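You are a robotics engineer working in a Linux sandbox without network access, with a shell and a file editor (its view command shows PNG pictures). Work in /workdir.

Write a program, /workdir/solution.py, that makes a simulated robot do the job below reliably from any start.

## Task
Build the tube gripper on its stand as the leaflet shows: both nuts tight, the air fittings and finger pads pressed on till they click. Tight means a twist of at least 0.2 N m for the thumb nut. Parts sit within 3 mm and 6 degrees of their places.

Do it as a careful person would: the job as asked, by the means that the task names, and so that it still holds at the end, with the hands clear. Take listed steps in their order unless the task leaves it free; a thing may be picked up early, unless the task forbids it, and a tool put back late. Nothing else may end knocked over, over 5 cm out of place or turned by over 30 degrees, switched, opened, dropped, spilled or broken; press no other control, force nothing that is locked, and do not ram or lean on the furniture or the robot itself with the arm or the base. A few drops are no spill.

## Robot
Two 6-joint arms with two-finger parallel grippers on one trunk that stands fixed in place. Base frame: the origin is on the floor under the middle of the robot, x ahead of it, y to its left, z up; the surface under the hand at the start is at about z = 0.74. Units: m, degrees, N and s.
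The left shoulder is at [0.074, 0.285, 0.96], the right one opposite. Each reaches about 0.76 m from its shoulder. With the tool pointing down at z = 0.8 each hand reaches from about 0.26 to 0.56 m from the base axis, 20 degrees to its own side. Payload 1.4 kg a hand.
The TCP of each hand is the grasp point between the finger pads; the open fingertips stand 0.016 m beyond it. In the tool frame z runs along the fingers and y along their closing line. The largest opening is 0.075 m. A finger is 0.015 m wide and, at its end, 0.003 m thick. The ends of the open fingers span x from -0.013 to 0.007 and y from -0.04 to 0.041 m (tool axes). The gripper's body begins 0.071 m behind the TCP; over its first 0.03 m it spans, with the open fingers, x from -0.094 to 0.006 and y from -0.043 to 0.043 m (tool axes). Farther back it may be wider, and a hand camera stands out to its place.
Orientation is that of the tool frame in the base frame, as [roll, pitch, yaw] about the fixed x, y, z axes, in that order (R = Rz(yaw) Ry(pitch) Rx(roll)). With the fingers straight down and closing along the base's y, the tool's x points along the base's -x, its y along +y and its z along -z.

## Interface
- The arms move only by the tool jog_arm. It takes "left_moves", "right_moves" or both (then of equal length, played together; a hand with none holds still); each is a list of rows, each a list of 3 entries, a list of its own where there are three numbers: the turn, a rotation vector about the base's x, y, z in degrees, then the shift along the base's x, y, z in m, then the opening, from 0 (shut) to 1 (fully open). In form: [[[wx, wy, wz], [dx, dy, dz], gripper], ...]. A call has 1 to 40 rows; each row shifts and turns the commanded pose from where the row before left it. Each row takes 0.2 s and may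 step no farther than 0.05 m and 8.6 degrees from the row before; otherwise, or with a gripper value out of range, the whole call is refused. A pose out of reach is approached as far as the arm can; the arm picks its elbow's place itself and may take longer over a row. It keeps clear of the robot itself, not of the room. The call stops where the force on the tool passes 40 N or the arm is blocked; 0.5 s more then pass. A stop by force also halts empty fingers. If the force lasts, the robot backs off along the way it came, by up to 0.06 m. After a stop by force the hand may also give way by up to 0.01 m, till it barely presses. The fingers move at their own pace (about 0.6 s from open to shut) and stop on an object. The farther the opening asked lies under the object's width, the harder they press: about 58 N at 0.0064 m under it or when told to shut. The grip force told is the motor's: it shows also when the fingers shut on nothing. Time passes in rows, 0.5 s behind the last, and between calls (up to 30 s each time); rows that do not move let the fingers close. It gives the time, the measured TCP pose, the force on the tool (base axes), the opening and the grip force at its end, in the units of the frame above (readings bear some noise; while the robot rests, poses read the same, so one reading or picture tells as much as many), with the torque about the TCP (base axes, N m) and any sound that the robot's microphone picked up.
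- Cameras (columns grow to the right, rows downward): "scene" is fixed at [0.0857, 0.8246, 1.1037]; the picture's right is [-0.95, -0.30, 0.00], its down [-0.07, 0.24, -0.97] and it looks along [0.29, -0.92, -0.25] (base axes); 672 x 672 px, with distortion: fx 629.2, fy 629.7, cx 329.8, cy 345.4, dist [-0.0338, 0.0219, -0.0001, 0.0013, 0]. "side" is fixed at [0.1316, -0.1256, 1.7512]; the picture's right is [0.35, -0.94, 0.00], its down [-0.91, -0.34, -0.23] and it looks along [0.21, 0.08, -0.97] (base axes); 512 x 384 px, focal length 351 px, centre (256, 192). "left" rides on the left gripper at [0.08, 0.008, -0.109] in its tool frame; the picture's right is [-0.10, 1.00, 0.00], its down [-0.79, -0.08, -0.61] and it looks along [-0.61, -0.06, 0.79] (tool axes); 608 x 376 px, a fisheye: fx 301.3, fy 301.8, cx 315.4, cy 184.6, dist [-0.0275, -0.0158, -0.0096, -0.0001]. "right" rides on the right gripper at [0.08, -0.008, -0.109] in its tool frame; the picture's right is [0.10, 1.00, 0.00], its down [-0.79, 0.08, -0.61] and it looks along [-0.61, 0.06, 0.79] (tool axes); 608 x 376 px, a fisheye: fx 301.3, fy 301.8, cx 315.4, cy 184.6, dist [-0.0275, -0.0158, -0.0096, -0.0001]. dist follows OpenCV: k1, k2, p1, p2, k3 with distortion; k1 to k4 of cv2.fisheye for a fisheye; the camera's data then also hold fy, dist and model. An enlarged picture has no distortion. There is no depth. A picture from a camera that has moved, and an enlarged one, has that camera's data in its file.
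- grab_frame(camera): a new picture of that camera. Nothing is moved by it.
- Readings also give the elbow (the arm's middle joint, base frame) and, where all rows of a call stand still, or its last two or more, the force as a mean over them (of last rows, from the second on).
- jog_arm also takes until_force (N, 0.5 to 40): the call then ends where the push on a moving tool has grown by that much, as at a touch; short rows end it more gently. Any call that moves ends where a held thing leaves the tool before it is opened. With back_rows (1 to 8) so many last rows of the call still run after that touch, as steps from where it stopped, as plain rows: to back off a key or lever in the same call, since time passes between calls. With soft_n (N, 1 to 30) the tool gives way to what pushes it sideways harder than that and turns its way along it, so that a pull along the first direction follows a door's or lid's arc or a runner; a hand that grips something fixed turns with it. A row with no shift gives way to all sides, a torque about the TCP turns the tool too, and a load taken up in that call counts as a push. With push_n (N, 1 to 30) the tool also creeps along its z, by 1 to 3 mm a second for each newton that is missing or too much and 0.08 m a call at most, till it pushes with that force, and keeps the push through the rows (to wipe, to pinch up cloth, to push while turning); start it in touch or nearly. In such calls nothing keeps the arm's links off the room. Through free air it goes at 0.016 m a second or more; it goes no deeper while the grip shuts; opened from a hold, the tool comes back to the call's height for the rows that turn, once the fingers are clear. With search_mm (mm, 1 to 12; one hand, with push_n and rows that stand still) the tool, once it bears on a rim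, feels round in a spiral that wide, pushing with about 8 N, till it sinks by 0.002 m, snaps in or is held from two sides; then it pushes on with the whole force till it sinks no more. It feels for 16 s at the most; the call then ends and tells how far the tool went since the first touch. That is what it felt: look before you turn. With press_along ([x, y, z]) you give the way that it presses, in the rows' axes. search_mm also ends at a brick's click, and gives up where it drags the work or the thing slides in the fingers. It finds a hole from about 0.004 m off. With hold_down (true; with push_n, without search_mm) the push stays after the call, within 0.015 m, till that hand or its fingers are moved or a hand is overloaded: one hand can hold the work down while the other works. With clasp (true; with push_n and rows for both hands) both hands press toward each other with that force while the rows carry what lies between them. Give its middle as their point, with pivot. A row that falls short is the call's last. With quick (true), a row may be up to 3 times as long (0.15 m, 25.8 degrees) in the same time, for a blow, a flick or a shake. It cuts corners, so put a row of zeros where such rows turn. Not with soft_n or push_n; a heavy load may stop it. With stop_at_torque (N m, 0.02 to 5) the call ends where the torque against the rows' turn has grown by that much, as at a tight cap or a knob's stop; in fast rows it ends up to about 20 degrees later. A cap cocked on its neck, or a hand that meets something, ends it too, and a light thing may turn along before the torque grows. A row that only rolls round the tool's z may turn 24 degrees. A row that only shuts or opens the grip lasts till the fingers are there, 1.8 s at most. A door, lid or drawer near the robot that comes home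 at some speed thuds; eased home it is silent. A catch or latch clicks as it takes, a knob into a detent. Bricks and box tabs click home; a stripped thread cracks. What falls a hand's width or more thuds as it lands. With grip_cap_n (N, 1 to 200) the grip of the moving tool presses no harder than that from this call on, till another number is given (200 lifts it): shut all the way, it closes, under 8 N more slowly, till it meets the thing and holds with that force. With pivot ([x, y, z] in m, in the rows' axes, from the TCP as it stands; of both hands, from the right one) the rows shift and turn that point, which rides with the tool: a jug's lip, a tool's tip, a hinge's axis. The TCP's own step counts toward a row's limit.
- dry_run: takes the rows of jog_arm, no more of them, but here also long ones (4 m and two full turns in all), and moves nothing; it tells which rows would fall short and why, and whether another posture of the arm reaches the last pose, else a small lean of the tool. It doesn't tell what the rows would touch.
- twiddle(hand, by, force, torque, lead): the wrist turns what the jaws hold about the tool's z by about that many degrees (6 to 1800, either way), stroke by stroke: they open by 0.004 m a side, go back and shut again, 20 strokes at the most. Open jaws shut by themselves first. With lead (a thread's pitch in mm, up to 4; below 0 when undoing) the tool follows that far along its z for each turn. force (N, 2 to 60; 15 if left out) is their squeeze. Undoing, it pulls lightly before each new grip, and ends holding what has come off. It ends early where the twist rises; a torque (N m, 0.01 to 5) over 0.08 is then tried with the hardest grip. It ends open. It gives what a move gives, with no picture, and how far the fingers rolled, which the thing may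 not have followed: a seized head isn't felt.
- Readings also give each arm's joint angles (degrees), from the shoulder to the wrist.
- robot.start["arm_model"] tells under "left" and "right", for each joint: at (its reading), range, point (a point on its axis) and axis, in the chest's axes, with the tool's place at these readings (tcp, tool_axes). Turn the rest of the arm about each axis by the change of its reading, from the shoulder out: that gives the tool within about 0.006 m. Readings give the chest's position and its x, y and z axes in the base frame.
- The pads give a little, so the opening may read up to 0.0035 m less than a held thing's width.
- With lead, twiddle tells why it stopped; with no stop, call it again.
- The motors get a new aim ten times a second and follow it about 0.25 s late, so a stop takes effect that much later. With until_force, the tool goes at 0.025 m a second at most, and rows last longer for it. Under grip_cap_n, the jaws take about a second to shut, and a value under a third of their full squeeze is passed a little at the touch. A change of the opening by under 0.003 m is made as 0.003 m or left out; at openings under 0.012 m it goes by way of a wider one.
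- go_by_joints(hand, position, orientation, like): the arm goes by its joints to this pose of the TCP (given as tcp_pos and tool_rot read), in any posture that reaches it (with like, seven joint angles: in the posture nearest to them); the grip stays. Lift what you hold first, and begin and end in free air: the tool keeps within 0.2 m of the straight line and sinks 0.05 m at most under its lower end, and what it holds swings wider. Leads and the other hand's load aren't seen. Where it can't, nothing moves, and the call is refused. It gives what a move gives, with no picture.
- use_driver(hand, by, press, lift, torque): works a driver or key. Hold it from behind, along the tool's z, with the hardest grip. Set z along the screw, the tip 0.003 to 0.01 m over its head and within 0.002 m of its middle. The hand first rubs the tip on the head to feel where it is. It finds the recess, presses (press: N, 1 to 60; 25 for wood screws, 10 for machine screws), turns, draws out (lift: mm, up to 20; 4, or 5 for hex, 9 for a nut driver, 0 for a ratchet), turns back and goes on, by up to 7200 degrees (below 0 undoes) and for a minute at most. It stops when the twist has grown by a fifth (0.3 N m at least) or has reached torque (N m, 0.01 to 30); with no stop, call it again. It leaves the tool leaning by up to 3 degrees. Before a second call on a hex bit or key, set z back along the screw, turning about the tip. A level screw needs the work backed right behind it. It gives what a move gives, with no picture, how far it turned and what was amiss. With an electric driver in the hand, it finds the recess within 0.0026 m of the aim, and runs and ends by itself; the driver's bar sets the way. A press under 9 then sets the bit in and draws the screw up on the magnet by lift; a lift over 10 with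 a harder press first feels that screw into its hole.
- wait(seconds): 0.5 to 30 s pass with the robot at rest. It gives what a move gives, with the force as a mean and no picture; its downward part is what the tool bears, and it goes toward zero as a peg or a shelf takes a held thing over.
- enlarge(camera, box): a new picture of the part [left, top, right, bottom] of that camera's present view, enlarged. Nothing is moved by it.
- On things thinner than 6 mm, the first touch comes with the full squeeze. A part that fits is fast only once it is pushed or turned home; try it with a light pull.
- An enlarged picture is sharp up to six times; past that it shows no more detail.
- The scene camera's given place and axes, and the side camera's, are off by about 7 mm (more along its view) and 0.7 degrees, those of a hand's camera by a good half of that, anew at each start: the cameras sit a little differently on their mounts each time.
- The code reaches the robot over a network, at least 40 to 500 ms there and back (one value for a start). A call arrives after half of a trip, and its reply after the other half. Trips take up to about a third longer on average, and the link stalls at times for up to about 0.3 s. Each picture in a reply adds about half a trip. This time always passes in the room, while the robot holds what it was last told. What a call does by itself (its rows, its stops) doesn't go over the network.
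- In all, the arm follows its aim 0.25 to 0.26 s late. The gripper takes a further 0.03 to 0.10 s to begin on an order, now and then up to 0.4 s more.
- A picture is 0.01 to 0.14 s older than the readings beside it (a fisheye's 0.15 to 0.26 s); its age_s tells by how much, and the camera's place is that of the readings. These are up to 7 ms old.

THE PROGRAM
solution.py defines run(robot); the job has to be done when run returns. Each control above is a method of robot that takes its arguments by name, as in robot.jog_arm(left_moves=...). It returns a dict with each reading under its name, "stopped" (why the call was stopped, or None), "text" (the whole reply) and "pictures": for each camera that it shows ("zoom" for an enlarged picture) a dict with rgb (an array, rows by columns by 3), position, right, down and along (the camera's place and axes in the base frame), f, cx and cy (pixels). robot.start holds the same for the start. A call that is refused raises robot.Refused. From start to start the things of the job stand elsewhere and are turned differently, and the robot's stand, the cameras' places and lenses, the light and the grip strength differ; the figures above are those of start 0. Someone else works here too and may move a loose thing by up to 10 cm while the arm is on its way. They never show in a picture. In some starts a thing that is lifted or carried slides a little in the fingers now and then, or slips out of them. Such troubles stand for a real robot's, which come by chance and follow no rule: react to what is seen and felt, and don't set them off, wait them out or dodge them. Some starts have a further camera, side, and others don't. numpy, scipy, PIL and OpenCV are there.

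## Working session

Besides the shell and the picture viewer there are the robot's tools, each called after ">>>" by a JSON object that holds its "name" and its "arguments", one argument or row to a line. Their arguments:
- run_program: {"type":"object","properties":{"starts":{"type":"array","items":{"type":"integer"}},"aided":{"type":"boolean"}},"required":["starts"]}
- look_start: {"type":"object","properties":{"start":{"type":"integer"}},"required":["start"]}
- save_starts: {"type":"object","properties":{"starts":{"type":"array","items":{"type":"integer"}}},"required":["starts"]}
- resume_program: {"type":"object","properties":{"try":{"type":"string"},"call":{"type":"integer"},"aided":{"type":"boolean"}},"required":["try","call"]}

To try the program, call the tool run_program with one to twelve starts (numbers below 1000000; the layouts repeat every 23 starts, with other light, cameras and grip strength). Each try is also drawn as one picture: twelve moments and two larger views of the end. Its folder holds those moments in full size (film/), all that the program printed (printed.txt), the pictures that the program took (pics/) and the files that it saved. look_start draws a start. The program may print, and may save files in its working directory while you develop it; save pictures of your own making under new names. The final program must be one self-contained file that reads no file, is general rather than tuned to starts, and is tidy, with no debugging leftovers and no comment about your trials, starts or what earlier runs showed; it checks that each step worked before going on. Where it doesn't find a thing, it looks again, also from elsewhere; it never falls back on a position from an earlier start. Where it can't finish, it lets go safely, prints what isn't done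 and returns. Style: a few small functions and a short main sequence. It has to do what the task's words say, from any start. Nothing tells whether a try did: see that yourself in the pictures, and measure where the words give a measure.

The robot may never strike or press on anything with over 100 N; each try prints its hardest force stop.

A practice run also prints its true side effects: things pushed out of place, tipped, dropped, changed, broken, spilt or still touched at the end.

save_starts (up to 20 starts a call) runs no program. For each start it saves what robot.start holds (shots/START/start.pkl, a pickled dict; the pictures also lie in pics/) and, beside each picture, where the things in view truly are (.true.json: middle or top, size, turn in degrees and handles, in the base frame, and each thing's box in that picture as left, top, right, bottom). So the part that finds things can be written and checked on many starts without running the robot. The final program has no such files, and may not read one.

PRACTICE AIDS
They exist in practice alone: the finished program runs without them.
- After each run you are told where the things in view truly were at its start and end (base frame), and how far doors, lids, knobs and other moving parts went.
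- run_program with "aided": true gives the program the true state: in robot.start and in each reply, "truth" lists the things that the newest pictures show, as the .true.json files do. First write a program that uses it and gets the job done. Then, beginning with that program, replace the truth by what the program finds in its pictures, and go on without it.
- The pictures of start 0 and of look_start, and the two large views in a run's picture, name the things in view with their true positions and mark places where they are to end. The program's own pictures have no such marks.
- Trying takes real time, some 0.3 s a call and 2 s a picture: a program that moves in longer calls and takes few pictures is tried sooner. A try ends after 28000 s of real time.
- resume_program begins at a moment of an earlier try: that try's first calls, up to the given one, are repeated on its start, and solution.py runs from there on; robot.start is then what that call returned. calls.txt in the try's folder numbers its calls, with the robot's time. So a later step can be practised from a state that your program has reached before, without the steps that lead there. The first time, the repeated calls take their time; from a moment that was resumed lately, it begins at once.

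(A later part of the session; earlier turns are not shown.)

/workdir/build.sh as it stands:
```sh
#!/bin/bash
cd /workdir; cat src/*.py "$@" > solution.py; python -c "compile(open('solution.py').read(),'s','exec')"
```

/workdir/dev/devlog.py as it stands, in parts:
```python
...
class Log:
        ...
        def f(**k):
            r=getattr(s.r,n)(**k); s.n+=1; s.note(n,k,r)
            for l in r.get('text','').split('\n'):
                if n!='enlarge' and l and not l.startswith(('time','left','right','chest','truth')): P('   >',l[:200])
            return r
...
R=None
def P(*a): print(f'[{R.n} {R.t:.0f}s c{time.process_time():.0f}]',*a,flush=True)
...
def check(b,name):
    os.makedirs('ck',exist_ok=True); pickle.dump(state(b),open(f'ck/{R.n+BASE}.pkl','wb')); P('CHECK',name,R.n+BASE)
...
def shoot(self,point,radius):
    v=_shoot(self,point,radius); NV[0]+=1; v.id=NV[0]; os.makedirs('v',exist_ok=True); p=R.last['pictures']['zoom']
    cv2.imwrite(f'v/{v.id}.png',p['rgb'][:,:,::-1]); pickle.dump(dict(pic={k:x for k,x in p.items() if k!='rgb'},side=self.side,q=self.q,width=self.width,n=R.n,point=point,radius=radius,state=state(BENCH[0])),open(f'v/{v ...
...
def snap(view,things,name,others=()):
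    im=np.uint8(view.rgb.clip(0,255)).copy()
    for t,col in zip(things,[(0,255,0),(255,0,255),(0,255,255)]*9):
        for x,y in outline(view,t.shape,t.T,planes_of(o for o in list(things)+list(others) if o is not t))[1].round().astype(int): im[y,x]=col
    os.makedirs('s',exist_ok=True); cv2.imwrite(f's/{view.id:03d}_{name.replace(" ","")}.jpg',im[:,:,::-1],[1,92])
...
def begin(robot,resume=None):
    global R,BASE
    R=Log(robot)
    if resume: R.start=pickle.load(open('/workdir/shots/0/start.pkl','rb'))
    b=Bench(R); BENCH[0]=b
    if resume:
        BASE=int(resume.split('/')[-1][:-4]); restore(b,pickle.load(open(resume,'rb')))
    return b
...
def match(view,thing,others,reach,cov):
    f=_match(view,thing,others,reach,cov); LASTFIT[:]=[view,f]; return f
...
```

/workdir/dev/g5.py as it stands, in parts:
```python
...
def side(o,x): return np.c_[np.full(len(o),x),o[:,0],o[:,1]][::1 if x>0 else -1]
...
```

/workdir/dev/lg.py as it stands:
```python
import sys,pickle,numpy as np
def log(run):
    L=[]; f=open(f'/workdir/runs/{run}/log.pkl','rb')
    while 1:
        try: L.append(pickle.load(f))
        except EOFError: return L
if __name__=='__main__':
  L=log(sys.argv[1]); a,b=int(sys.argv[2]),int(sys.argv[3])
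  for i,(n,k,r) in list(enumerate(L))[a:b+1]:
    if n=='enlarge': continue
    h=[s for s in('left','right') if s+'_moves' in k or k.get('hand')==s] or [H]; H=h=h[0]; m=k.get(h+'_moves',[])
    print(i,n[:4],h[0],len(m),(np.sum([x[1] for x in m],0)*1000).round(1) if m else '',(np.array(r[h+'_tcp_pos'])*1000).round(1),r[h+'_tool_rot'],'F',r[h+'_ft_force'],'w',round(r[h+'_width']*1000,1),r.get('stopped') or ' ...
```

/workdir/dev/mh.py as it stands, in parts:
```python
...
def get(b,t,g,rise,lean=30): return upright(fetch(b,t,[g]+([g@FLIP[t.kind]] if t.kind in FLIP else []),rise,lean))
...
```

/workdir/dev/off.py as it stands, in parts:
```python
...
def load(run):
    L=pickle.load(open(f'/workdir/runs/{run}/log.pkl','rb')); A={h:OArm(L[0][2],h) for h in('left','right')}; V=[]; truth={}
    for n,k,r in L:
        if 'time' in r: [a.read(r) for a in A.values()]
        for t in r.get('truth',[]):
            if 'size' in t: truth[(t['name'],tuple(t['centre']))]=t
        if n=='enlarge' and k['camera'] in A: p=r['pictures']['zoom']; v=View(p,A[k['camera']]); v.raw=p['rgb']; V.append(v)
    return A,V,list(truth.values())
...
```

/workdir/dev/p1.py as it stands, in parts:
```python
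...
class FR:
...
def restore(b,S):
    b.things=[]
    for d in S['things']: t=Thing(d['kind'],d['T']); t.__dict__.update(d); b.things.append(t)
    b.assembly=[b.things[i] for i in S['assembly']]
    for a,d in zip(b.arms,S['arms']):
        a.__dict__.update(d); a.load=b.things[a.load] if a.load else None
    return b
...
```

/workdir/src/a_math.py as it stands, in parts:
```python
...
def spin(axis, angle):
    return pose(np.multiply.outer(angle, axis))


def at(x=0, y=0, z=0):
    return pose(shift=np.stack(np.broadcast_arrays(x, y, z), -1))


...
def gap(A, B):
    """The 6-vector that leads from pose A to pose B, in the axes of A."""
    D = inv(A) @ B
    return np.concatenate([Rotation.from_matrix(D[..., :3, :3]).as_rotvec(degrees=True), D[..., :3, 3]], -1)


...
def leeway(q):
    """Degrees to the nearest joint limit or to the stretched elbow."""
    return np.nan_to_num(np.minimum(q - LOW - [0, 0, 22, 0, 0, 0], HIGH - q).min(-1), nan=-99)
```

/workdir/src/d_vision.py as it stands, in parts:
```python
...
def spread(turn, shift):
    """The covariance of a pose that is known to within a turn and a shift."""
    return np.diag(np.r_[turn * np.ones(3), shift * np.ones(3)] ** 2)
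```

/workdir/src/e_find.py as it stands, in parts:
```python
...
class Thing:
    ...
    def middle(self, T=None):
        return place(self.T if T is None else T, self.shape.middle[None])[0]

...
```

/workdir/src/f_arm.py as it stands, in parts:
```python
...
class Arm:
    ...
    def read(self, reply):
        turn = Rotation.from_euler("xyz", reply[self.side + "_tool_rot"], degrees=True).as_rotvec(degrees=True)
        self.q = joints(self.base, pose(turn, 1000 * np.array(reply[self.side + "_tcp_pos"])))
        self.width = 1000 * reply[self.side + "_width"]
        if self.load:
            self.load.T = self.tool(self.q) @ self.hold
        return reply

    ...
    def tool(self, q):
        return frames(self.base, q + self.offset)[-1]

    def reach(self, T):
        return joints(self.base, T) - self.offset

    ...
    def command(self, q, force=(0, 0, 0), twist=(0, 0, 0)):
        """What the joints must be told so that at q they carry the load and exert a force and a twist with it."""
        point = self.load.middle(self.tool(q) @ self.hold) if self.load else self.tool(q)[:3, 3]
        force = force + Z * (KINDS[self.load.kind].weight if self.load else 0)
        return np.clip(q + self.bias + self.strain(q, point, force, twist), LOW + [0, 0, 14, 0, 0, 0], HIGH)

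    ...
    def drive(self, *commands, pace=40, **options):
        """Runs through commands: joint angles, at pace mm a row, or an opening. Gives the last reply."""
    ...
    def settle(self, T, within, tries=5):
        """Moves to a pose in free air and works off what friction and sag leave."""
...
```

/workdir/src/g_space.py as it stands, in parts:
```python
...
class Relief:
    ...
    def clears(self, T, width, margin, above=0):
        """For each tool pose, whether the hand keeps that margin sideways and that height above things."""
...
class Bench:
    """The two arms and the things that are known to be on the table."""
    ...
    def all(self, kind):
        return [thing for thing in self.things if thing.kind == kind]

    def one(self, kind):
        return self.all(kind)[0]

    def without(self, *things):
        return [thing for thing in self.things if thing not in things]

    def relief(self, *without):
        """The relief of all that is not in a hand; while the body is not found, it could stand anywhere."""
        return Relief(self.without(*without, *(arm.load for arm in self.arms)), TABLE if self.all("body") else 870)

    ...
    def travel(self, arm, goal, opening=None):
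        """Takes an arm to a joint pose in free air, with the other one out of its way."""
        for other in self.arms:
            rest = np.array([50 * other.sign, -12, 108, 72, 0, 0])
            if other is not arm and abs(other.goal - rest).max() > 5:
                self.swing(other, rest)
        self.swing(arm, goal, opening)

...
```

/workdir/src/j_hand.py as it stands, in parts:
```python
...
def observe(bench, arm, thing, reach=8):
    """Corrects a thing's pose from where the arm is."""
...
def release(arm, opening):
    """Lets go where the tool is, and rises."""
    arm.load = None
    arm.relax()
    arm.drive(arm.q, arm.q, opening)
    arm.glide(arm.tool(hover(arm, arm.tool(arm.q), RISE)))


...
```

View /tmp/m.png

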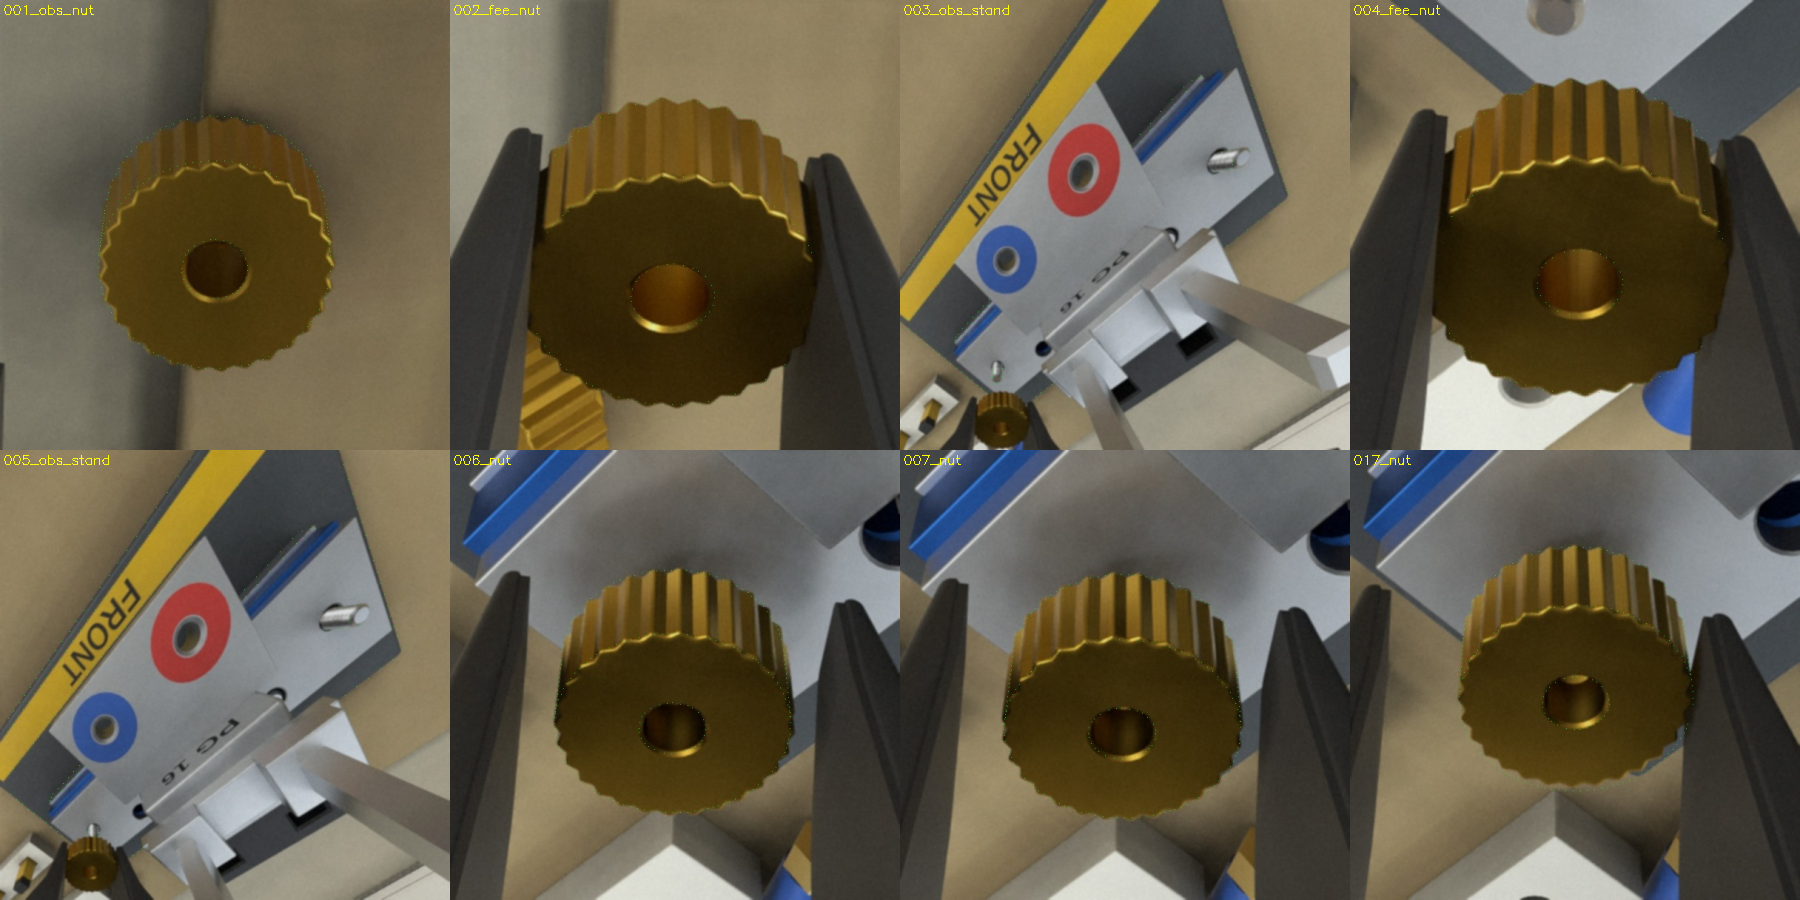

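```bash
cd /workdir && cat > dev/s5.py <<'E'
exec(open('/workdir/dev/p1.py').read().split("if __name__")[0])
b=restore(Bench(FR()),pickle.load(open('/workdir/runs/021_start0/ck/307.pkl','rb')))
for a in b.arms: a.load=None
stand=b.one('stand'); rel=b.relief(*b.all('nut'))
A=np.arange(0,360,5.)
for x in (62,-62):
  for arm in b.arms:
    out=[]
    for lean in range(-60,61,10):
        G=at(0,0,10.5)@spin(Y,180-lean)@at(0,0,-8)
        T=stand.T@at(x,0,18.8)@spin(Z,A)@G
        ok=(leeway(arm.reach(T))>3)&(leeway(arm.reach(at(z=8)@T))>2)&rel.clears(T,34,4)
        s=''.join('#' if o else '.' for o in ok); print(x,arm.side.ljust(5),str(lean).rjust(4),s,5*max(map(len,(s+s).split('.'))))
E
python dev/s5.py
```

```text
62 left   -60 ........................................................................ 0
62 left   -50 ..........................................................####.......... 20
62 left   -40 ..........................................................####.......... 20
62 left   -30 ..........................................................#####......... 25
62 left   -20 ..........................................................#####......... 25
62 left   -10 ............................................................####........ 20
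62 left     0 ..............................................................####...... 20
62 left    10 #####..............................................................##### 50
62 left    20 ........................................................................ 0
62 left    30 ........................................................................ 0
62 left    40 ........................................................................ 0
62 left    50 ........................###............................................. 15
62 left    60 .....................#####.............................................. 25
62 right  -60 ........................................................................ 0
62 right  -50 ........#............................................................... 5
62 right  -40 ##########.............................................................. 50
62 right  -30 ############............................................................ 60
62 right  -20 #############........................................................... 65
62 right  -10 .##########............................................................. 50
62 right    0 .#######................................................................ 35
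62 right   10 ..###................................................................... 15
62 right   20 ........................................................................ 0
62 right   30 ...................................###.................................. 15
62 right   40 ..............................############.............................. 60
62 right   50 ........................####################............................ 100
62 right   60 .....................###############.....#.............................. 75
-62 left   -60 ........................................................................ 0
-62 left   -50 ............................#########................................... 45
-62 left   -40 ...........................##########................................... 50
-62 left   -30 .........................############................................... 60
-62 left   -20 ........................#############................................... 65
-62 left   -10 ..........................##########.................................... 50
-62 left     0 .............................#######.................................... 35
-62 left    10 ................................###..................................... 15
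-62 left    20 ........................................................................ 0
-62 left    30 ##.....................................................................# 15
-62 left    40 ######............................................................###### 60
-62 left    50 #############....................................................####### 100
-62 left    60 ###############...................................................###### 105
-62 right  -60 ........................................................................ 0
-62 right  -50 ...............................................####..................... 20
-62 right  -40 ..............................................#####..................... 25
-62 right  -30 ..............................................#####..................... 25
-62 right  -20 .............................................######..................... 30
-62 right  -10 ............................................#####....................... 25
-62 right    0 ..........................................#####......................... 25
-62 right   10 ................................##########.............................. 50
-62 right   20 ........................................................................ 0
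-62 right   30 ........................................................................ 0
-62 right   40 ........................................................................ 0
-62 right   50 ..........###........................................................... 15
-62 right   60 ...........####......................................................... 20
```

```bash
cd /workdir && cat > dev/m4.py <<'E'
def strokes(b,t,seat_):
    A=np.arange(0,720,4.); rel=b.relief(t); best=(0,)
    for arm,lean in itertools.product(b.arms,range(-50,51,10)):
        T=seat_@spin(Z,A)@at(0,0,10.5)@spin(Y,180-lean)@at(0,0,-8)
        ok=(leeway(arm.reach(T))>3)&(leeway(arm.reach(at(z=25)@T))>2)&rel.clears(T,34,4)
        runs=[list(g) for k,g in itertools.groupby(range(len(A)),ok.__getitem__) if k]
        if runs:
            r=max(runs,key=len); sc=4*len(r)/(1+(lean/50)**2)
            if sc>best[0]: best=(sc,arm,inv(seat_)@T[r[::-1]],lean)
    return best[1:]
def truth(name,near):
    R.grab_frame(camera='scene')
    c=[t for t in R.last['truth'] if t['name']==name and 'centre' in t]
    return min(c,key=lambda t:norm(np.array(t['centre'])*1000-near)) if c else None
def run(robot):
    b=begin(robot,'/workdir/runs/021_start0/ck/307.pkl')
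    try:
        stand=b.one('stand'); arm=b.arms[1]; t=arm.load; release(arm,40); t.T=stand.T@at(62,0,24); b.assembly.append(t)
        seat_=stand.T@at(62,0,18.8); arm,G,lean=strokes(b,t,seat_); P(arm.side,len(G)*4,lean); G=G[np.linspace(0,len(G)-1,len(G)//2+1).round().astype(int)]
        h=5.; tool=lambda g,h:stand.T@at(62,0,18.8+h)@g
        b.travel(arm,arm.reach(tool(G[0],30)),36); observe(b,arm,stand); arm.settle(tool(G[0],h),1); check(b,'ready')
        cmd=lambda g,h,F=0:arm.command(arm.reach(tool(g,h)),-F*Z)
        for k in range(44):
            arm.drive(cmd(G[0],h),20,20,*[cmd(g,h,3) for g in G]); d=gap(tool(G[-1],h),arm.tool(arm.q))
            P(k,'h',round(h,1),'err',d.round(1),'tq',R.last[arm.side+'_wrist_torque'],'F',R.last[arm.side+'_ft_force'],'lag',(arm.aim-arm.q).round(1),'w',round(arm.width,1))
            tight=abs(d[:3]).max()>3
            arm.drive(arm.q,36,*[cmd(g,h) for g in G[::-1]])
            if k%4==0 or tight:
                v=arm.shoot(t.middle(),25); f=match(v,t,b.without(t),3,spread(1,[3,3,3])); snap(v,[Thing(t.kind,f.T)],'nut',b.without(t)); d=gap(stand.T@at(62,0,18.8),f.T); P('seen',round(f.support,2),d,[x for x in R.last.get('truth',[]) if x['name']=='thumb nut'])
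                tr=[x for x in R.last.get('truth',[]) if x['name']=='thumb nut']
                if tr: h=tr[0]['centre'][2]*1000-807; t.T=stand.T@at(62,0,18.8+h)
            if tight: break
        check(b,'tight')
    except Trouble as e: P('TROUBLE',e)
E
./build.sh dev/devlog.py dev/mh.py dev/m4.py
```

```text
(no output)
```

>>> {"name": "resume_program", "arguments": {
  "try": "021_start0",
  "call": 307,
  "aided": true
}}

```text
start 0: the program ran to its end; ended at 429 s after 15 calls; force stops 0; side effects: gr body is still touched; picture: runs/022_start0/film.png
truly, at the start (base frame, m): gripper stand middle [0.416, 0.0, 0.782], turned -89.0 degrees; spacer plate middle [0.238, 0.156, 0.756], turned -87.0 degrees; gripper body middle [0.406, 0.265, 0.81], turned -9.0 degrees; dowel pin middle [0.244, -0.126, 0.766], turned -75.0 degrees; jaw sensor middle [0.427, -0.135, 0.772], turned -89.0 degrees; gripper finger middle [0.456, -0.218, 0.767], turned 114.0 degrees; dowel pin middle [0.472, -0.125, 0.766], turned -111.0 degrees; jaw sensor middle [0.428, -0.18, 0.772], turned -89.0 degrees; gripper finger middle [0.246, -0.181, 0.767], turned 126.0 degrees; thumb nut middle [0.562, -0.2, 0.752], turned 111.0 degrees; red air fitting middle [0.518, 0.017, 0.757], turned -127.0 degrees; finger pad middle [0.319, -0.224, 0.758], turned 30.0 degrees; thumb nut middle [0.552, -0.259, 0.758], turned 7.0 degrees; blue air fitting middle [0.508, -0.107, 0.757], turned -63.0 degrees; finger pad middle [0.268, -0.01, 0.758], turned 122.0 degrees; beige kit board middle [0.391, 0.0, 0.752], turned -89.0 degrees
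truly, at the end (base frame, m): gripper stand middle [0.416, 0.0, 0.782], turned -89.0 degrees; spacer plate middle [0.426, 0.0, 0.787], turned -89.0 degrees; gripper body middle [0.42, 0.001, 0.853], turned -90.0 degrees; dowel pin middle [0.468, -0.008, 0.785], turned -28.0 degrees; jaw sensor middle [0.428, -0.135, 0.772], turned -89.0 degrees; gripper finger middle [0.456, -0.218, 0.767], turned 114.0 degrees; dowel pin middle [0.437, 0.037, 0.785], turned -95.0 degrees; jaw sensor middle [0.428, -0.18, 0.772], turned -89.0 degrees; gripper finger middle [0.246, -0.18, 0.767], turned 126.0 degrees; thumb nut middle [0.562, -0.199, 0.752], turned 112.0 degrees; red air fitting middle [0.519, 0.016, 0.758], turned -48.0 degrees; finger pad middle [0.319, -0.224, 0.758], turned 24.0 degrees; thumb nut middle [0.427, -0.061, 0.814], turned 139.0 degrees; blue air fitting middle [0.509, -0.106, 0.758], turned 17.0 degrees; finger pad middle [0.268, -0.01, 0.758], turned 120.0 degrees; beige kit board middle [0.391, 0.0, 0.752], turned -89.0 degrees
truly, parts that move: brown mailer left front ear turns from 90 (shut) to 0 (open) degrees: -0 at the start, -0 to -0 on the way, -0 at the end
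[2 405s c1] right 64 -20
[5 408s c1]   observe stand v 1 sup 0.80 col 0.77 turn [-0.2 -0.1 -0.2] shift [-0.6 -1.9  1.2] sd [0.26 0.24 0.06 0.25 0.09 0.29]
[7 410s c1] CHECK ready 314
[8 415s c1] 0 h 5.0 err [-0.1  0.4 -0.3  0.2  2.2  2.9] tq [-0.16, -0.07, -0.01] F [2.6, 1.6, 2.1] lag [-0.1  0.4  0.6  1.4  1.9  0.2] w 24.6
[11 419s c1] seen 0.63 [-0.2  -0.74 -0.04 -1.48 -0.27  3.72] [{'name': 'thumb nut', 'centre': [0.562, -0.2, 0.752], 'size': [0.026, 0.026, 0.016], 'yaw': 112.0, 'tilt': 47, 'foot_top_z': [0.734, 0.77]}, {'name': 'thumb nut', 'centre': [0.427, -0.062, 0.814], 'size': [0.026, 0.026, 0.016], 'yaw': 168.0, 'tilt': 0, 'foot_top_z': [0.806, 0.822]}]
[12 424s c1] 1 h -55.0 err [  0.1   3.9  -4.5   9.8   1.9 -48.4] tq [-0.61, -0.19, 0.64] F [-5.8, -15.3, 27.7] lag [ 2.4  7.2  1.8 -6.5  5.5  6.8] w 23.0
[15 429s c1] seen 0 [  0.  -0.  -0.  -0.   0. -55.] [{'name': 'thumb nut', 'centre': [0.562, -0.199, 0.752], 'size': [0.026, 0.026, 0.016], 'yaw': 112.0, 'tilt': 47, 'foot_top_z': [0.734, 0.77]}, {'name': 'thumb nut', 'centre': [0.427, -0.061, 0.814], 'size': [0.026, 0.026, 0.016], 'yaw': 139.0, 'tilt': 0, 'foot_top_z': [0.806, 0.822]}]
[15 429s c1] CHECK tight 322
```

```bash
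cd /workdir && python - <<'E'
s=open('dev/m4.py').read()
s=s.replace("[x for x in R.last.get('truth',[]) if x['name']=='thumb nut']","[(x['centre'],x['yaw']) for x in R.last.get('truth',[]) if x['name']=='thumb nut' and x['centre'][2]>.79]").replace("tr[0]['centre'][2]","tr[0][0][2]")
open('dev/m4.py','w').write(s)
E
./build.sh dev/devlog.py dev/mh.py dev/m4.py
```

```text
(no output)
```

>>> {"name": "resume_program", "arguments": {
  "try": "021_start0",
  "call": 307,
  "aided": true
}}

```text
start 0: the program ran to its end; ended at 731 s after 107 calls; force stops 0; side effects: gr body is still touched; picture: runs/023_start0/film.png
truly, at the start (base frame, m): gripper stand middle [0.416, 0.0, 0.782], turned -89.0 degrees; spacer plate middle [0.238, 0.156, 0.756], turned -87.0 degrees; gripper body middle [0.406, 0.265, 0.81], turned -9.0 degrees; dowel pin middle [0.244, -0.126, 0.766], turned -75.0 degrees; jaw sensor middle [0.427, -0.135, 0.772], turned -89.0 degrees; gripper finger middle [0.456, -0.218, 0.767], turned 114.0 degrees; dowel pin middle [0.472, -0.125, 0.766], turned -111.0 degrees; jaw sensor middle [0.428, -0.18, 0.772], turned -89.0 degrees; gripper finger middle [0.246, -0.181, 0.767], turned 126.0 degrees; thumb nut middle [0.562, -0.2, 0.752], turned 111.0 degrees; red air fitting middle [0.518, 0.017, 0.757], turned -127.0 degrees; finger pad middle [0.319, -0.224, 0.758], turned 30.0 degrees; thumb nut middle [0.552, -0.259, 0.758], turned 7.0 degrees; blue air fitting middle [0.508, -0.107, 0.757], turned -63.0 degrees; finger pad middle [0.268, -0.01, 0.758], turned 122.0 degrees; beige kit board middle [0.391, 0.0, 0.752], turned -89.0 degrees
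truly, at the end (base frame, m): gripper stand middle [0.416, 0.0, 0.782], turned -89.0 degrees; spacer plate middle [0.425, 0.0, 0.787], turned -89.0 degrees; gripper body middle [0.42, 0.0, 0.853], turned -89.0 degrees; dowel pin middle [0.467, -0.008, 0.785], turned -28.0 degrees; jaw sensor middle [0.427, -0.135, 0.772], turned -89.0 degrees; gripper finger middle [0.456, -0.218, 0.767], turned 114.0 degrees; jaw sensor middle [0.428, -0.18, 0.772], turned -89.0 degrees; gripper finger middle [0.246, -0.181, 0.767], turned 126.0 degrees; thumb nut middle [0.563, -0.2, 0.752], turned 115.0 degrees; red air fitting middle [0.519, 0.016, 0.758], turned -48.0 degrees; finger pad middle [0.319, -0.224, 0.758], turned 26.0 degrees; thumb nut middle [0.427, -0.062, 0.808], turned -179.0 degrees; blue air fitting middle [0.509, -0.106, 0.758], turned 17.0 degrees; finger pad middle [0.268, -0.01, 0.758], turned 120.0 degrees; beige kit board middle [0.391, 0.0, 0.752], turned -89.0 degrees; sample label middle [0.486, -0.385, 0.815], turned -90.0 degrees

[73 619s c3] 25 h 3.0 err [ 0.2  0.1 -0.9 -4.8  2.   0.2] tq [-0.23, -0.08, 0.08] F [6.6, 2.5, 1.0] lag [0.6 0.9 0.2 1.  1.7 1.8] w 24.4
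[75 626s c3] 26 h 3.0 err [ 0.2  0.1 -1.1 -4.1  1.   1.6] tq [-0.09, -0.23, 0.05] F [4.6, 0.8, 1.8] lag [ 0.4  0.9 -0.1  1.4  1.7  1.8] w 24.2
[77 634s c3] 27 h 3.0 err [ 0.3  0.  -0.9 -6.1  1.6  0.9] tq [-0.1, -0.24, 0.04] F [3.2, 1.1, 2.5] lag [0.7 0.8 0.1 1.  1.7 2. ] w 24.6
[79 642s c3] 28 h 3.0 err [ 0.4 -0.1 -1.  -5.8  2.  -0.1] tq [-0.15, -0.01, 0.07] F [6.5, 1.7, 0.7] lag [0.7 0.9 0.4 0.6 1.6 2.1] w 24.2
[82 646s c3] seen 0.62 [-0.23 -0.6  -0.02 -2.03 -0.88  0.31] [([0.427, -0.062, 0.809], -9.0)]
[83 651s c3] 29 h 2.0 err [ 0.1  0.1 -0.7 -6.3  1.5 -1. ] tq [-0.2, -0.15, 0.08] F [5.4, 2.5, 0.2] lag [ 0.8  1.3 -0.2  1.   1.7  1.8] w 24.4
[85 659s c3] 30 h 2.0 err [ 0.4  0.2 -1.  -6.8  2.2 -0.4] tq [-0.16, 0.02, 0.09] F [6.7, 2.7, 1.1] lag [1.  0.9 0.2 0.8 1.9 2.3] w 24.2
[87 666s c3] 31 h 2.0 err [ 0.4 -0.1 -0.9 -6.3  1.8  1.4] tq [-0.09, -0.21, 0.07] F [3.7, 0.2, 2.5] lag [0.7 0.7 0.3 0.8 1.6 2. ] w 24.4
[89 674s c3] 32 h 2.0 err [ 0.3 -0.2 -1.4 -5.5  1.6  0.5] tq [-0.03, -0.39, 0.04] F [2.9, -0.1, 2.0] lag [0.6 0.8 0.4 0.7 1.5 2.4] w 24.2
[92 678s c3] seen 0.65 [-0.24 -0.86 -0.15 -1.69 -0.72 -0.23] [([0.427, -0.062, 0.809], 124.0)]
[93 683s c4] 33 h 2.0 err [ 0.2  0.1 -0.6 -6.4  1.9  0.1] tq [-0.2, -0.07, 0.09] F [5.9, 1.6, 1.9] lag [ 0.8  1.  -0.   1.1  1.7  1.8] w 24.2
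[95 691s c4] 34 h 2.0 err [ 0.4  0.1 -1.  -5.9  0.9  0.2] tq [-0.06, -0.14, 0.07] F [7.0, 1.8, 1.2] lag [ 0.7  1.  -0.   1.   1.8  2.1] w 24.2
[97 699s c4] 35 h 2.0 err [ 0.5  0.2 -1.  -6.6  1.6  0.5] tq [-0.08, -0.26, 0.04] F [2.7, -0.4, 2.4] lag [0.9 0.8 0.2 0.9 1.9 2.3] w 24.4
[99 706s c4] 36 h 2.0 err [ 0.4 -0.2 -1.4 -6.4  1.8 -0.8] tq [-0.07, -0.38, 0.1] F [3.4, 0.8, 1.3] lag [0.8 0.9 0.5 0.3 1.5 2.6] w 24.2
[102 711s c4] seen 0.61 [ 0.42  0.28 -0.12 -1.78 -0.93 -0.91] [([0.427, -0.062, 0.808], -103.0)]
[103 716s c4] 37 h 1.0 err [ 0.2  0.1 -2.2 -7.1  2.3 -1.5] tq [-0.26, 0.26, 0.56] F [8.6, 1.3, 0.9] lag [1.  1.  0.4 0.6 1.7 3.6] w 24.2
[105 723s c4] 38 h 1.0 err [ 0.3 -0.2 -1.9 -6.1  1.7 -0. ] tq [-0.18, 0.16, 0.47] F [6.0, 2.0, 0.8] lag [0.7 0.8 0.4 0.6 1.5 2.9] w 24.6
[107 731s c4]    > stopped in row 18 (right hand): the held thing left the tool; the commanded pose is now the measured one
[107 731s c4] TROUBLE the right arm stopped: stopped in row 18 (right hand): the held thing left the tool; the commanded pose is now the measured one
```

```bash
cd /workdir && cut -c1-190 runs/023_start0/printed.txt | head -42; python dev/lg.py 023_start0 100 107; python - <<'E'
import sys; sys.path.insert(0,'/workdir/dev'); from lg import log
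L=log('023_start0'); print(L[103][2]['text']); print(L[107][2]['text']); print(L[107][2].keys())
E
```

```text
[2 405s c1] right 64 -20
[5 408s c1]   observe stand v 1 sup 0.79 col 0.72 turn [-0.2 -0.  -0.2] shift [-0.5 -1.8  1.5] sd [0.27 0.24 0.07 0.26 0.09 0.3 ]
[8 411s c1] CHECK ready 315
[9 416s c1] 0 h 5.0 err [ 0.5  0.3 -0.9 -0.4  2.1  2.8] tq [-0.16, -0.28, 0.0] F [-0.6, 0.0, 2.8] lag [0.  0.4 0.9 0.9 1.9 1.3] w 24.6
[12 420s c1] seen 0.62 [-0.01  0.28 -0.09 -1.73 -0.29  4.36] [([0.427, -0.062, 0.814], 169.0)]
[13 425s c1] 1 h 7.0 err [ 0.3 -0.  -0.8 -1.6  1.2  1.8] tq [-0.05, -0.26, 0.05] F [4.0, 1.0, 2.6] lag [0.  0.8 0.3 1.1 1.6 1.2] w 24.2
[15 433s c1] 2 h 7.0 err [ 0.6  0.1 -1.2 -1.9  1.5  2.4] tq [-0.06, -0.32, 0.1] F [1.5, -1.2, 6.2] lag [0.1 0.4 0.8 0.7 1.8 1.8] w 24.4
[17 440s c1] 3 h 7.0 err [ 0.9 -0.1 -1.3 -1.6  1.3  1.5] tq [-0.01, -0.44, 0.04] F [1.7, -0.5, 2.7] lag [ 0.1  0.4  1.3 -0.   1.7  1.9] w 24.4
[19 448s c1] 4 h 7.0 err [ 0.6  0.1 -1.5 -2.2  1.7  1.6] tq [-0.05, -0.42, 0.04] F [1.8, -0.3, 3.9] lag [0.2 0.4 1.  0.4 1.8 2.2] w 24.2
[22 452s c1] seen 0.65 [ 0.08 -0.11  0.24 -1.79 -0.51  4.34] [([0.427, -0.062, 0.813], -62.0)]
[23 457s c1] 5 h 6.0 err [ 0.4 -0.1 -1.  -2.1  1.3  0.8] tq [-0.17, -0.27, 0.06] F [2.6, -0.2, 3.3] lag [0.1 0.8 0.7 0.5 1.6 1.5] w 24.2
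[25 465s c1] 6 h 6.0 err [ 0.5  0.1 -1.  -2.   1.5  2. ] tq [-0.15, -0.05, 0.06] F [6.6, 1.0, 1.3] lag [0.2 0.5 0.7 0.7 1.8 1.6] w 24.6
[27 472s c1] 7 h 6.0 err [ 0.4  0.1 -1.  -2.   1.2  1.6] tq [-0.03, -0.21, 0.09] F [5.8, 0.8, 1.2] lag [0.1 0.7 0.5 0.8 1.7 1.5] w 24.2
[29 480s c1] 8 h 6.0 err [ 0.5  0.1 -1.2 -2.7  1.5  1.1] tq [-0.04, -0.37, 0.08] F [2.7, 0.8, 4.3] lag [0.3 0.6 0.7 0.6 1.8 1.9] w 24.4
[32 484s c2] seen 0.65 [-0.67 -0.29  0.04 -1.84 -0.54  3.18] [([0.427, -0.062, 0.813], 65.0)]
[33 489s c2] 9 h 6.0 err [ 0.7  0.4 -1.4 -2.4  1.4  1.5] tq [-0.02, -0.31, 0.04] F [2.1, 0.1, 2.9] lag [0.4 0.5 0.8 0.6 2.2 2.2] w 24.4
[35 497s c2] 10 h 6.0 err [ 0.4  0.1 -1.1 -2.2  1.3  1. ] tq [0.0, -0.35, 0.08] F [2.9, 0.6, 3.2] lag [0.2 0.8 0.5 0.8 1.7 1.7] w 24.4
[37 504s c2] 11 h 6.0 err [ 0.5  0.  -1.  -2.7  1.5  2.2] tq [-0.12, -0.1, 0.07] F [4.9, 3.0, 0.9] lag [0.2 0.5 0.7 0.7 1.7 1.6] w 24.4
[39 512s c2] 12 h 6.0 err [ 0.6  0.1 -1.4 -3.3  1.7  2.3] tq [-0.04, -0.32, 0.05] F [1.8, 0.2, 3.7] lag [0.4 0.4 0.8 0.7 1.8 2.2] w 24.2
[42 516s c2] seen 0.68 [-0.43 -0.3   0.39 -1.84 -0.74  2.6 ] [([0.427, -0.062, 0.812], -167.0)]
[43 521s c2] 13 h 5.0 err [ 0.4  0.4 -1.  -2.1  1.6  1.1] tq [-0.14, -0.27, 0.05] F [2.6, 0.5, 3.3] lag [0.3 0.7 0.5 0.9 2.1 1.7] w 24.6
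[45 529s c2] 14 h 5.0 err [ 0.4  0.1 -1.1 -3.   1.5  1.3] tq [-0.08, -0.32, 0.05] F [1.9, 0.6, 2.2] lag [0.3 0.7 0.4 0.9 1.7 1.8] w 24.2
[47 536s c2] 15 h 5.0 err [ 0.5  0.  -1.4 -3.   1.7  1.4] tq [-0.15, -0.33, 0.06] F [3.0, -0.1, 3.7] lag [0.3 0.6 0.8 0.6 1.7 2.1] w 24.2
[49 544s c2] 16 h 5.0 err [ 0.4  0.2 -1.  -3.2  1.6  0.4] tq [-0.08, -0.3, 0.01] F [3.1, -0.1, 3.7] lag [0.4 0.8 0.5 0.7 1.9 1.8] w 24.4
[52 548s c2] seen 0.64 [-0.34 -0.26  0.3  -1.95 -0.49  2.08] [([0.427, -0.062, 0.811], -38.0)]
[53 553s c2] 17 h 4.0 err [ 0.2  0.  -1.3 -3.3  1.6  0.2] tq [-0.14, -0.29, 0.09] F [2.5, 0.6, 4.4] lag [0.3 1.  0.3 0.9 1.6 1.9] w 24.2
[55 561s c2] 18 h 4.0 err [ 0.4  0.2 -1.  -4.1  2.   0.9] tq [-0.11, -0.26, 0.12] F [2.1, -0.4, 2.9] lag [0.5 0.7 0.4 0.9 1.9 1.9] w 24.4
[57 569s c2] 19 h 4.0 err [ 0.1  0.  -1.2 -3.8  2.   3.9] tq [-0.19, -0.27, 0.04] F [1.4, 2.1, 3.0] lag [0.2 0.5 0.2 1.7 1.6 1.7] w 24.4
[59 577s c2] 20 h 4.0 err [ 0.5  0.  -1.2 -3.9  2.   2. ] tq [-0.01, -0.39, 0.1] F [3.1, 1.5, 1.2] lag [0.4 0.5 0.7 0.7 1.7 2. ] w 24.6
[62 581s c2] seen 0.66 [-0.22  0.13  0.04 -1.99 -0.62  1.94] [([0.427, -0.062, 0.811], 90.0)]
[63 586s c2] 21 h 4.0 err [ 0.3  0.2 -1.2 -3.9  1.2  1.1] tq [0.16, -0.34, 0.09] F [3.2, -0.2, 0.8] lag [0.5 0.9 0.2 1.1 1.8 2. ] w 24.2
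[65 594s c3] 22 h 4.0 err [ 0.5  0.  -1.6 -4.3  1.9  1.2] tq [-0.04, -0.34, 0.06] F [2.2, 0.0, 1.8] lag [0.5 0.6 0.7 0.6 1.7 2.5] w 24.2
[67 601s c3] 23 h 4.0 err [ 0.3 -0.1 -0.9 -4.5  1.8  0.9] tq [-0.11, -0.25, 0.05] F [3.6, -0.3, 2.8] lag [0.5 0.8 0.3 0.8 1.6 1.7] w 24.6
[69 610s c3] 24 h 4.0 err [ 0.4  0.1 -1.1 -4.2  1.   1.6] tq [0.16, -0.3, 0.1] F [0.4, -0.7, 0.1] lag [0.4 0.8 0.2 1.1 1.8 1.9] w 24.2
[72 614s c3] seen 0.62 [ 0.33 -0.53  0.01 -1.87 -0.78  1.36] [([0.427, -0.062, 0.81], -143.0)]
[73 619s c3] 25 h 3.0 err [ 0.2  0.1 -0.9 -4.8  2.   0.2] tq [-0.23, -0.08, 0.08] F [6.6, 2.5, 1.0] lag [0.6 0.9 0.2 1.  1.7 1.8] w 24.4
[75 626s c3] 26 h 3.0 err [ 0.2  0.1 -1.1 -4.1  1.   1.6] tq [-0.09, -0.23, 0.05] F [4.6, 0.8, 1.8] lag [ 0.4  0.9 -0.1  1.4  1.7  1.8] w 24.2
[77 634s c3] 27 h 3.0 err [ 0.3  0.  -0.9 -6.1  1.6  0.9] tq [-0.1, -0.24, 0.04] F [3.2, 1.1, 2.5] lag [0.7 0.8 0.1 1.  1.7 2. ] w 24.6
[79 642s c3] 28 h 3.0 err [ 0.4 -0.1 -1.  -5.8  2.  -0.1] tq [-0.15, -0.01, 0.07] F [6.5, 1.7, 0.7] lag [0.7 0.9 0.4 0.6 1.6 2.1] w 24.2
[82 646s c3] seen 0.62 [-0.23 -0.6  -0.02 -2.03 -0.88  0.31] [([0.427, -0.062, 0.809], -9.0)]
[83 651s c3] 29 h 2.0 err [ 0.1  0.1 -0.7 -6.3  1.5 -1. ] tq [-0.2, -0.15, 0.08] F [5.4, 2.5, 0.2] lag [ 0.8  1.3 -0.2  1.   1.7  1.8] w 24.4
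[85 659s c3] 30 h 2.0 err [ 0.4  0.2 -1.  -6.8  2.2 -0.4] tq [-0.16, 0.02, 0.09] F [6.7, 2.7, 1.1] lag [1.  0.9 0.2 0.8 1.9 2.3] w 24.2
100 jog_ r 11 [6.3 8.5 6.7] [430.7 -67.1 821.3] [177.3, -19.5, 148.9] F [-8.2, -2.7, 0.1] w 36.1  
101 wait r 0  [430.7 -67.  821.5] [177.2, -19.5, 148.9] F [-4.9, -1.1, 0.2] w 36.1  
103 jog_ r 18 [-6.3 -8.5 -7.7] [428.7 -70.1 823.6] [178.4, -22.2, 91.7] F [8.6, 1.3, 0.9] w 24.2  
104 jog_ r 11 [6.3 8.5 6.7] [431.6 -68.1 820. ] [177.0, -19.6, 148.9] F [-3.0, -1.4, -0.2] w 36.1  
105 jog_ r 18 [-6.3 -8.5 -6.7] [428.1 -68.6 822.5] [178.7, -22.0, 91.3] F [6.0, 2.0, 0.8] w 24.6  
106 jog_ r 11 [6.3 8.5 6.7] [430.5 -67.2 820.1] [177.1, -19.4, 148.9] F [0.7, -0.1, 0.1] w 36.6  
107 jog_ r 18 [-6.3 -8.5 -6.7] [426.1 -80.4 819.4] [-179.1, -20.2, 91.9] F [-0.7, -0.6, 0.9] w 20.5 stopped in row 18 (right hand): the held thing left the tool; the commanded pose is now the measured one 
time: 715.7
left_tcp_pos: [0.2015, 0.4688, 1.0075]
left_tool_rot: [179.8, 12.0, -130.1]
left_ft_force: [0.2, 0.3, -0.2]
left_wrist_torque: [0.0, 0.03, 0.0]
left_width: 0.0577
left_grasp_force: 0.0
left_joint angles: [-49.9, -12.4, 0.0, 108.4, 71.9, 90.2, 0.0]
left_elbow: [0.0361, 0.2719, 1.218]
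right_tcp_pos: [0.4287, -0.0701, 0.8236]
right_tool_rot: [178.4, -22.2, 91.7]
right_ft_force: [8.6, 1.3, 0.9]
right_wrist_torque: [-0.26, 0.26, 0.56]
right_width: 0.0242
right_grasp_force: 32.9
right_joint angles: [19.0, 34.5, 0.0, 103.8, 33.1, 69.4, 109.1]
right_elbow: [0.2201, -0.245, 1.1769]
right joints allow a turn about the tool's z of: [0.0, -240.0]
chest position: [0.0001, -0.0, 0.9602]
chest axes: [[1.0, 0.0, 0.0], [0.0, 1.0, 0.0], [0.0, 0.0, 1.0]]
time: 731.4
left_tcp_pos: [0.2016, 0.4688, 1.0075]
left_tool_rot: [179.8, 12.0, -130.1]
left_ft_force: [-0.2, -0.2, 0.1]
left_wrist_torque: [0.01, 0.02, 0.01]
left_width: 0.0577
left_grasp_force: 0.0
left_joint angles: [-49.9, -12.4, 0.0, 108.4, 71.9, 90.2, 0.0]
left_elbow: [0.0361, 0.2719, 1.218]
right_tcp_pos: [0.4261, -0.0804, 0.8194]
right_tool_rot: [-179.1, -20.2, 91.9]
right_ft_force: [-0.7, -0.6, 0.9]
right_wrist_torque: [-0.11, 0.0, -0.04]
right_width: 0.0205
right_grasp_force: 0.0
right_joint angles: [18.0, 35.9, 0.0, 101.6, 37.6, 70.4, 106.8]
right_elbow: [0.2261, -0.246, 1.174]
right joints allow a turn about the tool's z of: [10.0, -230.0]
chest position: [0.0001, -0.0, 0.9602]
chest axes: [[1.0, 0.0, 0.0], [0.0, 1.0, 0.0], [0.0, 0.0, 1.0]]
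stopped in row 18 (right hand): the held thing left the tool; the commanded pose is now the measured one
dict_keys(['stopped', 'text', 'time', 'left_tcp_pos', 'left_tool_rot', 'left_ft_force', 'left_wrist_torque', 'left_width', 'left_grasp_force', 'left_joint angles', 'left_elbow', 'right_tcp_pos', 'right_tool_rot', 'right_ft_force', 'right_wrist_torque', 'right_width', 'right_grasp_force', 'right_joint angles', 'right_elbow', "right joints allow a turn about the tool's z of", 'chest position', 'chest axes', 'stopped in row 18 (right hand)', 'truth'])
```

```bash
cd /workdir && python - <<'E'
import sys; sys.path.insert(0,'/workdir/dev'); from lg import log
import numpy as np
from scipy.spatial.transform import Rotation as Ro
np.set_printoptions(suppress=True,precision=3,linewidth=190)
L=log('023_start0'); S=np.zeros(3); S4=np.zeros(3); S3=np.zeros(3); 
for i,(n,k,r) in enumerate(L):
    if n=='jog_arm' and 'right_moves' in k:
        m=k['right_moves']; d=np.array([x[1] for x in m]); S+=d.sum(0); S4+=d.round(4).sum(0); S3+=d.round(3).sum(0)
        if len(m)==11 and i%3==1: print(i,np.array(r['right_tcp_pos'])*1000,r['right_tool_rot'],(np.array(r['right_tcp_pos'])-S)*1000,(S4-S)*1000,(S3-S)*1000,r['right_joint angles'])
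print(L[13][1])
E
```

```text
10 [428.9 -61.8 824. ] [177.6, -20.6, 148.5] [421.374 -58.895 816.759] [-0.226 -0.195 -0.141] [-2.526  0.905 -6.241] [21.9, 61.3, 0.0, 54.0, 75.5, 72.2, 52.1]
16 [428.2 -62.6 826.1] [177.6, -20.9, 148.6] [420.666 -59.689 816.852] [-0.434 -0.589 -0.148] [ -6.534  -1.089 -16.248] [21.7, 61.0, 0.0, 54.0, 75.8, 71.9, 51.9]
28 [427.9 -63.1 824.4] [177.8, -20.8, 148.7] [420.37  -60.192 816.156] [-0.93  -1.592 -0.144] [-17.53   -3.092 -43.244] [21.7, 61.3, 0.0, 53.9, 75.9, 72.2, 51.7]
34 [428.4 -63.2 825.2] [177.6, -20.6, 148.6] [420.87  -60.292 816.956] [-1.13  -1.992 -0.144] [-22.53   -5.092 -53.244] [21.7, 61.0, 0.0, 54.1, 75.6, 72.2, 51.8]
40 [427.4 -64.3 825.3] [178.0, -20.6, 148.5] [419.87  -61.392 817.056] [-1.43  -2.592 -0.144] [-29.53   -7.092 -69.244] [21.7, 60.9, 0.0, 54.4, 75.7, 72.4, 51.8]
46 [427.5 -64.7 823.9] [178.0, -20.5, 148.4] [419.974 -61.795 816.659] [-1.626 -2.995 -0.141] [-34.526  -8.095 -80.241] [21.6, 60.8, 0.0, 54.9, 75.3, 72.5, 51.9]
58 [428.4 -65.9 822. ] [177.9, -20.3, 148.8] [420.878 -62.998 815.762] [-2.122 -3.998 -0.138] [ -44.522  -10.098 -106.238] [21.5, 61.0, 0.0, 54.9, 75.0, 72.7, 51.5]
64 [428.  -65.3 822.1] [177.9, -20.5, 148.7] [420.478 -62.398 815.862] [-2.322 -4.398 -0.138] [ -48.522  -11.098 -116.238] [21.6, 61.1, 0.0, 54.7, 75.2, 72.5, 51.5]
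70 [429.1 -65.8 823. ] [177.6, -20.3, 148.7] [421.578 -62.898 816.762] [-2.622 -4.998 -0.138] [ -54.522  -13.098 -133.238] [21.5, 60.8, 0.0, 55.0, 74.9, 72.5, 51.5]
76 [429.7 -66.5 821.2] [177.5, -20.0, 148.5] [422.182 -63.601 815.965] [-2.818 -5.401 -0.135] [ -58.518  -13.101 -145.235] [21.4, 60.5, 0.0, 55.7, 74.1, 72.6, 51.8]
88 [429.3 -66.4 820.8] [177.4, -19.8, 148.7] [421.786 -63.503 816.569] [-3.014 -6.403 -0.131] [ -68.514  -14.103 -172.231] [21.5, 60.3, 0.0, 56.2, 73.7, 72.7, 51.7]
94 [430.4 -66.8 820.5] [177.2, -19.7, 148.7] [422.886 -63.903 816.269] [-3.014 -6.803 -0.131] [ -72.514  -16.103 -183.231] [21.3, 60.3, 0.0, 56.2, 73.5, 72.7, 51.6]
100 [430.7 -67.1 821.3] [177.3, -19.5, 148.9] [423.186 -64.203 817.069] [-3.014 -7.403 -0.131] [ -78.514  -17.103 -200.231] [21.4, 60.3, 0.0, 56.0, 73.6, 72.9, 51.5]
106 [430.5 -67.2 820.1] [177.1, -19.4, 148.9] [422.99  -64.306 816.872] [-3.21  -7.806 -0.128] [ -82.51   -18.106 -210.228] [21.4, 60.1, 0.0, 56.6, 73.0, 73.0, 51.5]
{'right_moves': [[[-1.9371404951624647e-05, -3.544231010193254e-05, -8.020849410354124e-06], [7.564650830545361e-06, -5.678041468371475e-06, 0.0020064931790243464], 0.48], [[6.622314998911134e-16, -1.652474082866e-15, 2.0185468806900338e-15], [0.0, 0.0, 0.0], 0.26666666666666666], [[6.622314998911134e-16, -1.652474082866e-15, 2.0185468806900338e-15], [0.0, 0.0, 0.0], 0.26666666666666666], [[-1.1555734795238715, -0.5828097960310982, 0.2506561848666684], [0.0020478456772785305, -0.0028639056711257994, -0.010780223050416907], 0.26666666666666666], [[-0.0645792115213206, 0.2854413981751103, -7.968885336143554], [-0.0004973756708484985, -0.001070635908653813, 0.0007778126588377745], 0.26666666666666666], [[-0.06002872472217043, 0.11865822194369546, -3.9954705812516935], [-0.00018616741006559324, -0.0003482165936784867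, 0.00036458417838605326], 0.26666666666666666], [[-0.010019957086602315, 0.17269494695100296, -3.9844883741428774], [-0.0005325793614946406, -0.0006523177010542298, 0.00038409647881178444], 0.26666666666666666], [[-0.06870345821602078, 0.1250494677665015, -3.999835065536664], [-0.000312055772389499, -0.00030393499843620476, 0.00033361680480288667], 0.26666666666666666], [[-0.00878575581346305, 0.1745063330376091, -3.990616499682333], [-0.0006094815437689363, -0.000604047361523044, 0.00036349292794125176], 0.26666666666666666], [[-0.07745080008735272, 0.13264125718610628, -4.0027856109838496], [-0.0004234006755760902, -0.00024771399206017006, 0.00029099151303398687], 0.26666666666666666], [[-0.007513517386344092, 0.1758360310928476, -3.9963191963020757], [-0.000683289688706168, -0.0005509543513885404, 0.0003314539651613586], 0.26666666666666666], [[-0.04602507036509085, 0.15910405635749492, -4.001747165911993], [-0.0006172068145495473, -0.0003544363485270452, 0.0002759339990183207], 0.26666666666666666], [[-0.09107949132418855, 0.14603689984733353, -4.002885608040312], [-0.0005689701729863259, -0.00014936987675659452, 0.00020364872737059159], 0.26666666666666666], [[-0.006316812915826649, 0.17631304109165452, -4.002430358107746], [-0.0007813386536539611, -0.00046414108437677727, 0.0002631902624382292], 0.26666666666666666], [[-0.10104909326662603, 0.1558524893677586, -3.99913678141793], [-0.000651820455254267, -7.850382558464731e-05, 0.0001298231702189696], 0.26666666666666666], [[-0.0069585355831855, 0.17500096188418718, -4.003741757158446], [-0.0008351342629561031, -0.0004027590861544894, 0.00020527293400800773], 0.26666666666666666], [[-0.11228158026399453, 0.1657026701750653, -3.992023353782676], [-0.000720636327896159, -5.85980805259112e-06, 4.4920646024593226e-05],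 0.26666666666666666], [[-0.00979157389742984, 0.17168999272661356, -4.002126478207933], [-0.0008768629559382362, -0.00033892152798682673, 0.00013915004280215727], 0.26666666666666666]]}
```

```bash
cd /workdir && cat > solution.py <<'E'
import numpy as np
def run(robot):
    def go(tag,rows,n):
        r=robot.wait(seconds=.5); a=np.r_[np.array(r['left_tcp_pos'])*1000,r['left_tool_rot']]
        for _ in range(n): r=robot.jog_arm(left_moves=rows)
        b=np.r_[np.array(r['left_tcp_pos'])*1000,r['left_tool_rot']]; print(tag,(b-a).round(1),r['stopped'])
    go('init',[[[0,0,0],[.02,.03,0],1]]*3,1)
    go('z .04mm x400 (16)',[[[0,0,0],[0,0,-.00004],1]]*40,10)
    go('y .14mm x200 (28)',[[[0,0,0],[0,.00014,0],1]]*40,5)
    go('yaw .04 x200 (8)',[[[0,0,.04],[0,0,0],1]]*40,5)
    go('yaw .14 x120 (16.8)',[[[0,0,.14],[0,0,0],1]]*40,3)
    go('cycles',([[[.5,1,4],[0,0,0],1]]*12+[[[-1,-2,-8],[0,0,0],1]]*6)*2,8)
    go('cycles',([[[.5,1,4],[0,0,0],1]]*12+[[[-1,-2,-8],[0,0,0],1]]*6)*2,8)
    go('cycles shift',([[[0,0,0],[.002,.001,-.002],1]]*12+[[[0,0,0],[-.004,-.002,.004],1]]*6)*2,8)
    go('cycles shift',([[[0,0,0],[.002,.001,-.002],1]]*12+[[[0,0,0],[-.004,-.002,.004],1]]*6)*2,8)
E
```

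```text
(no output)
```

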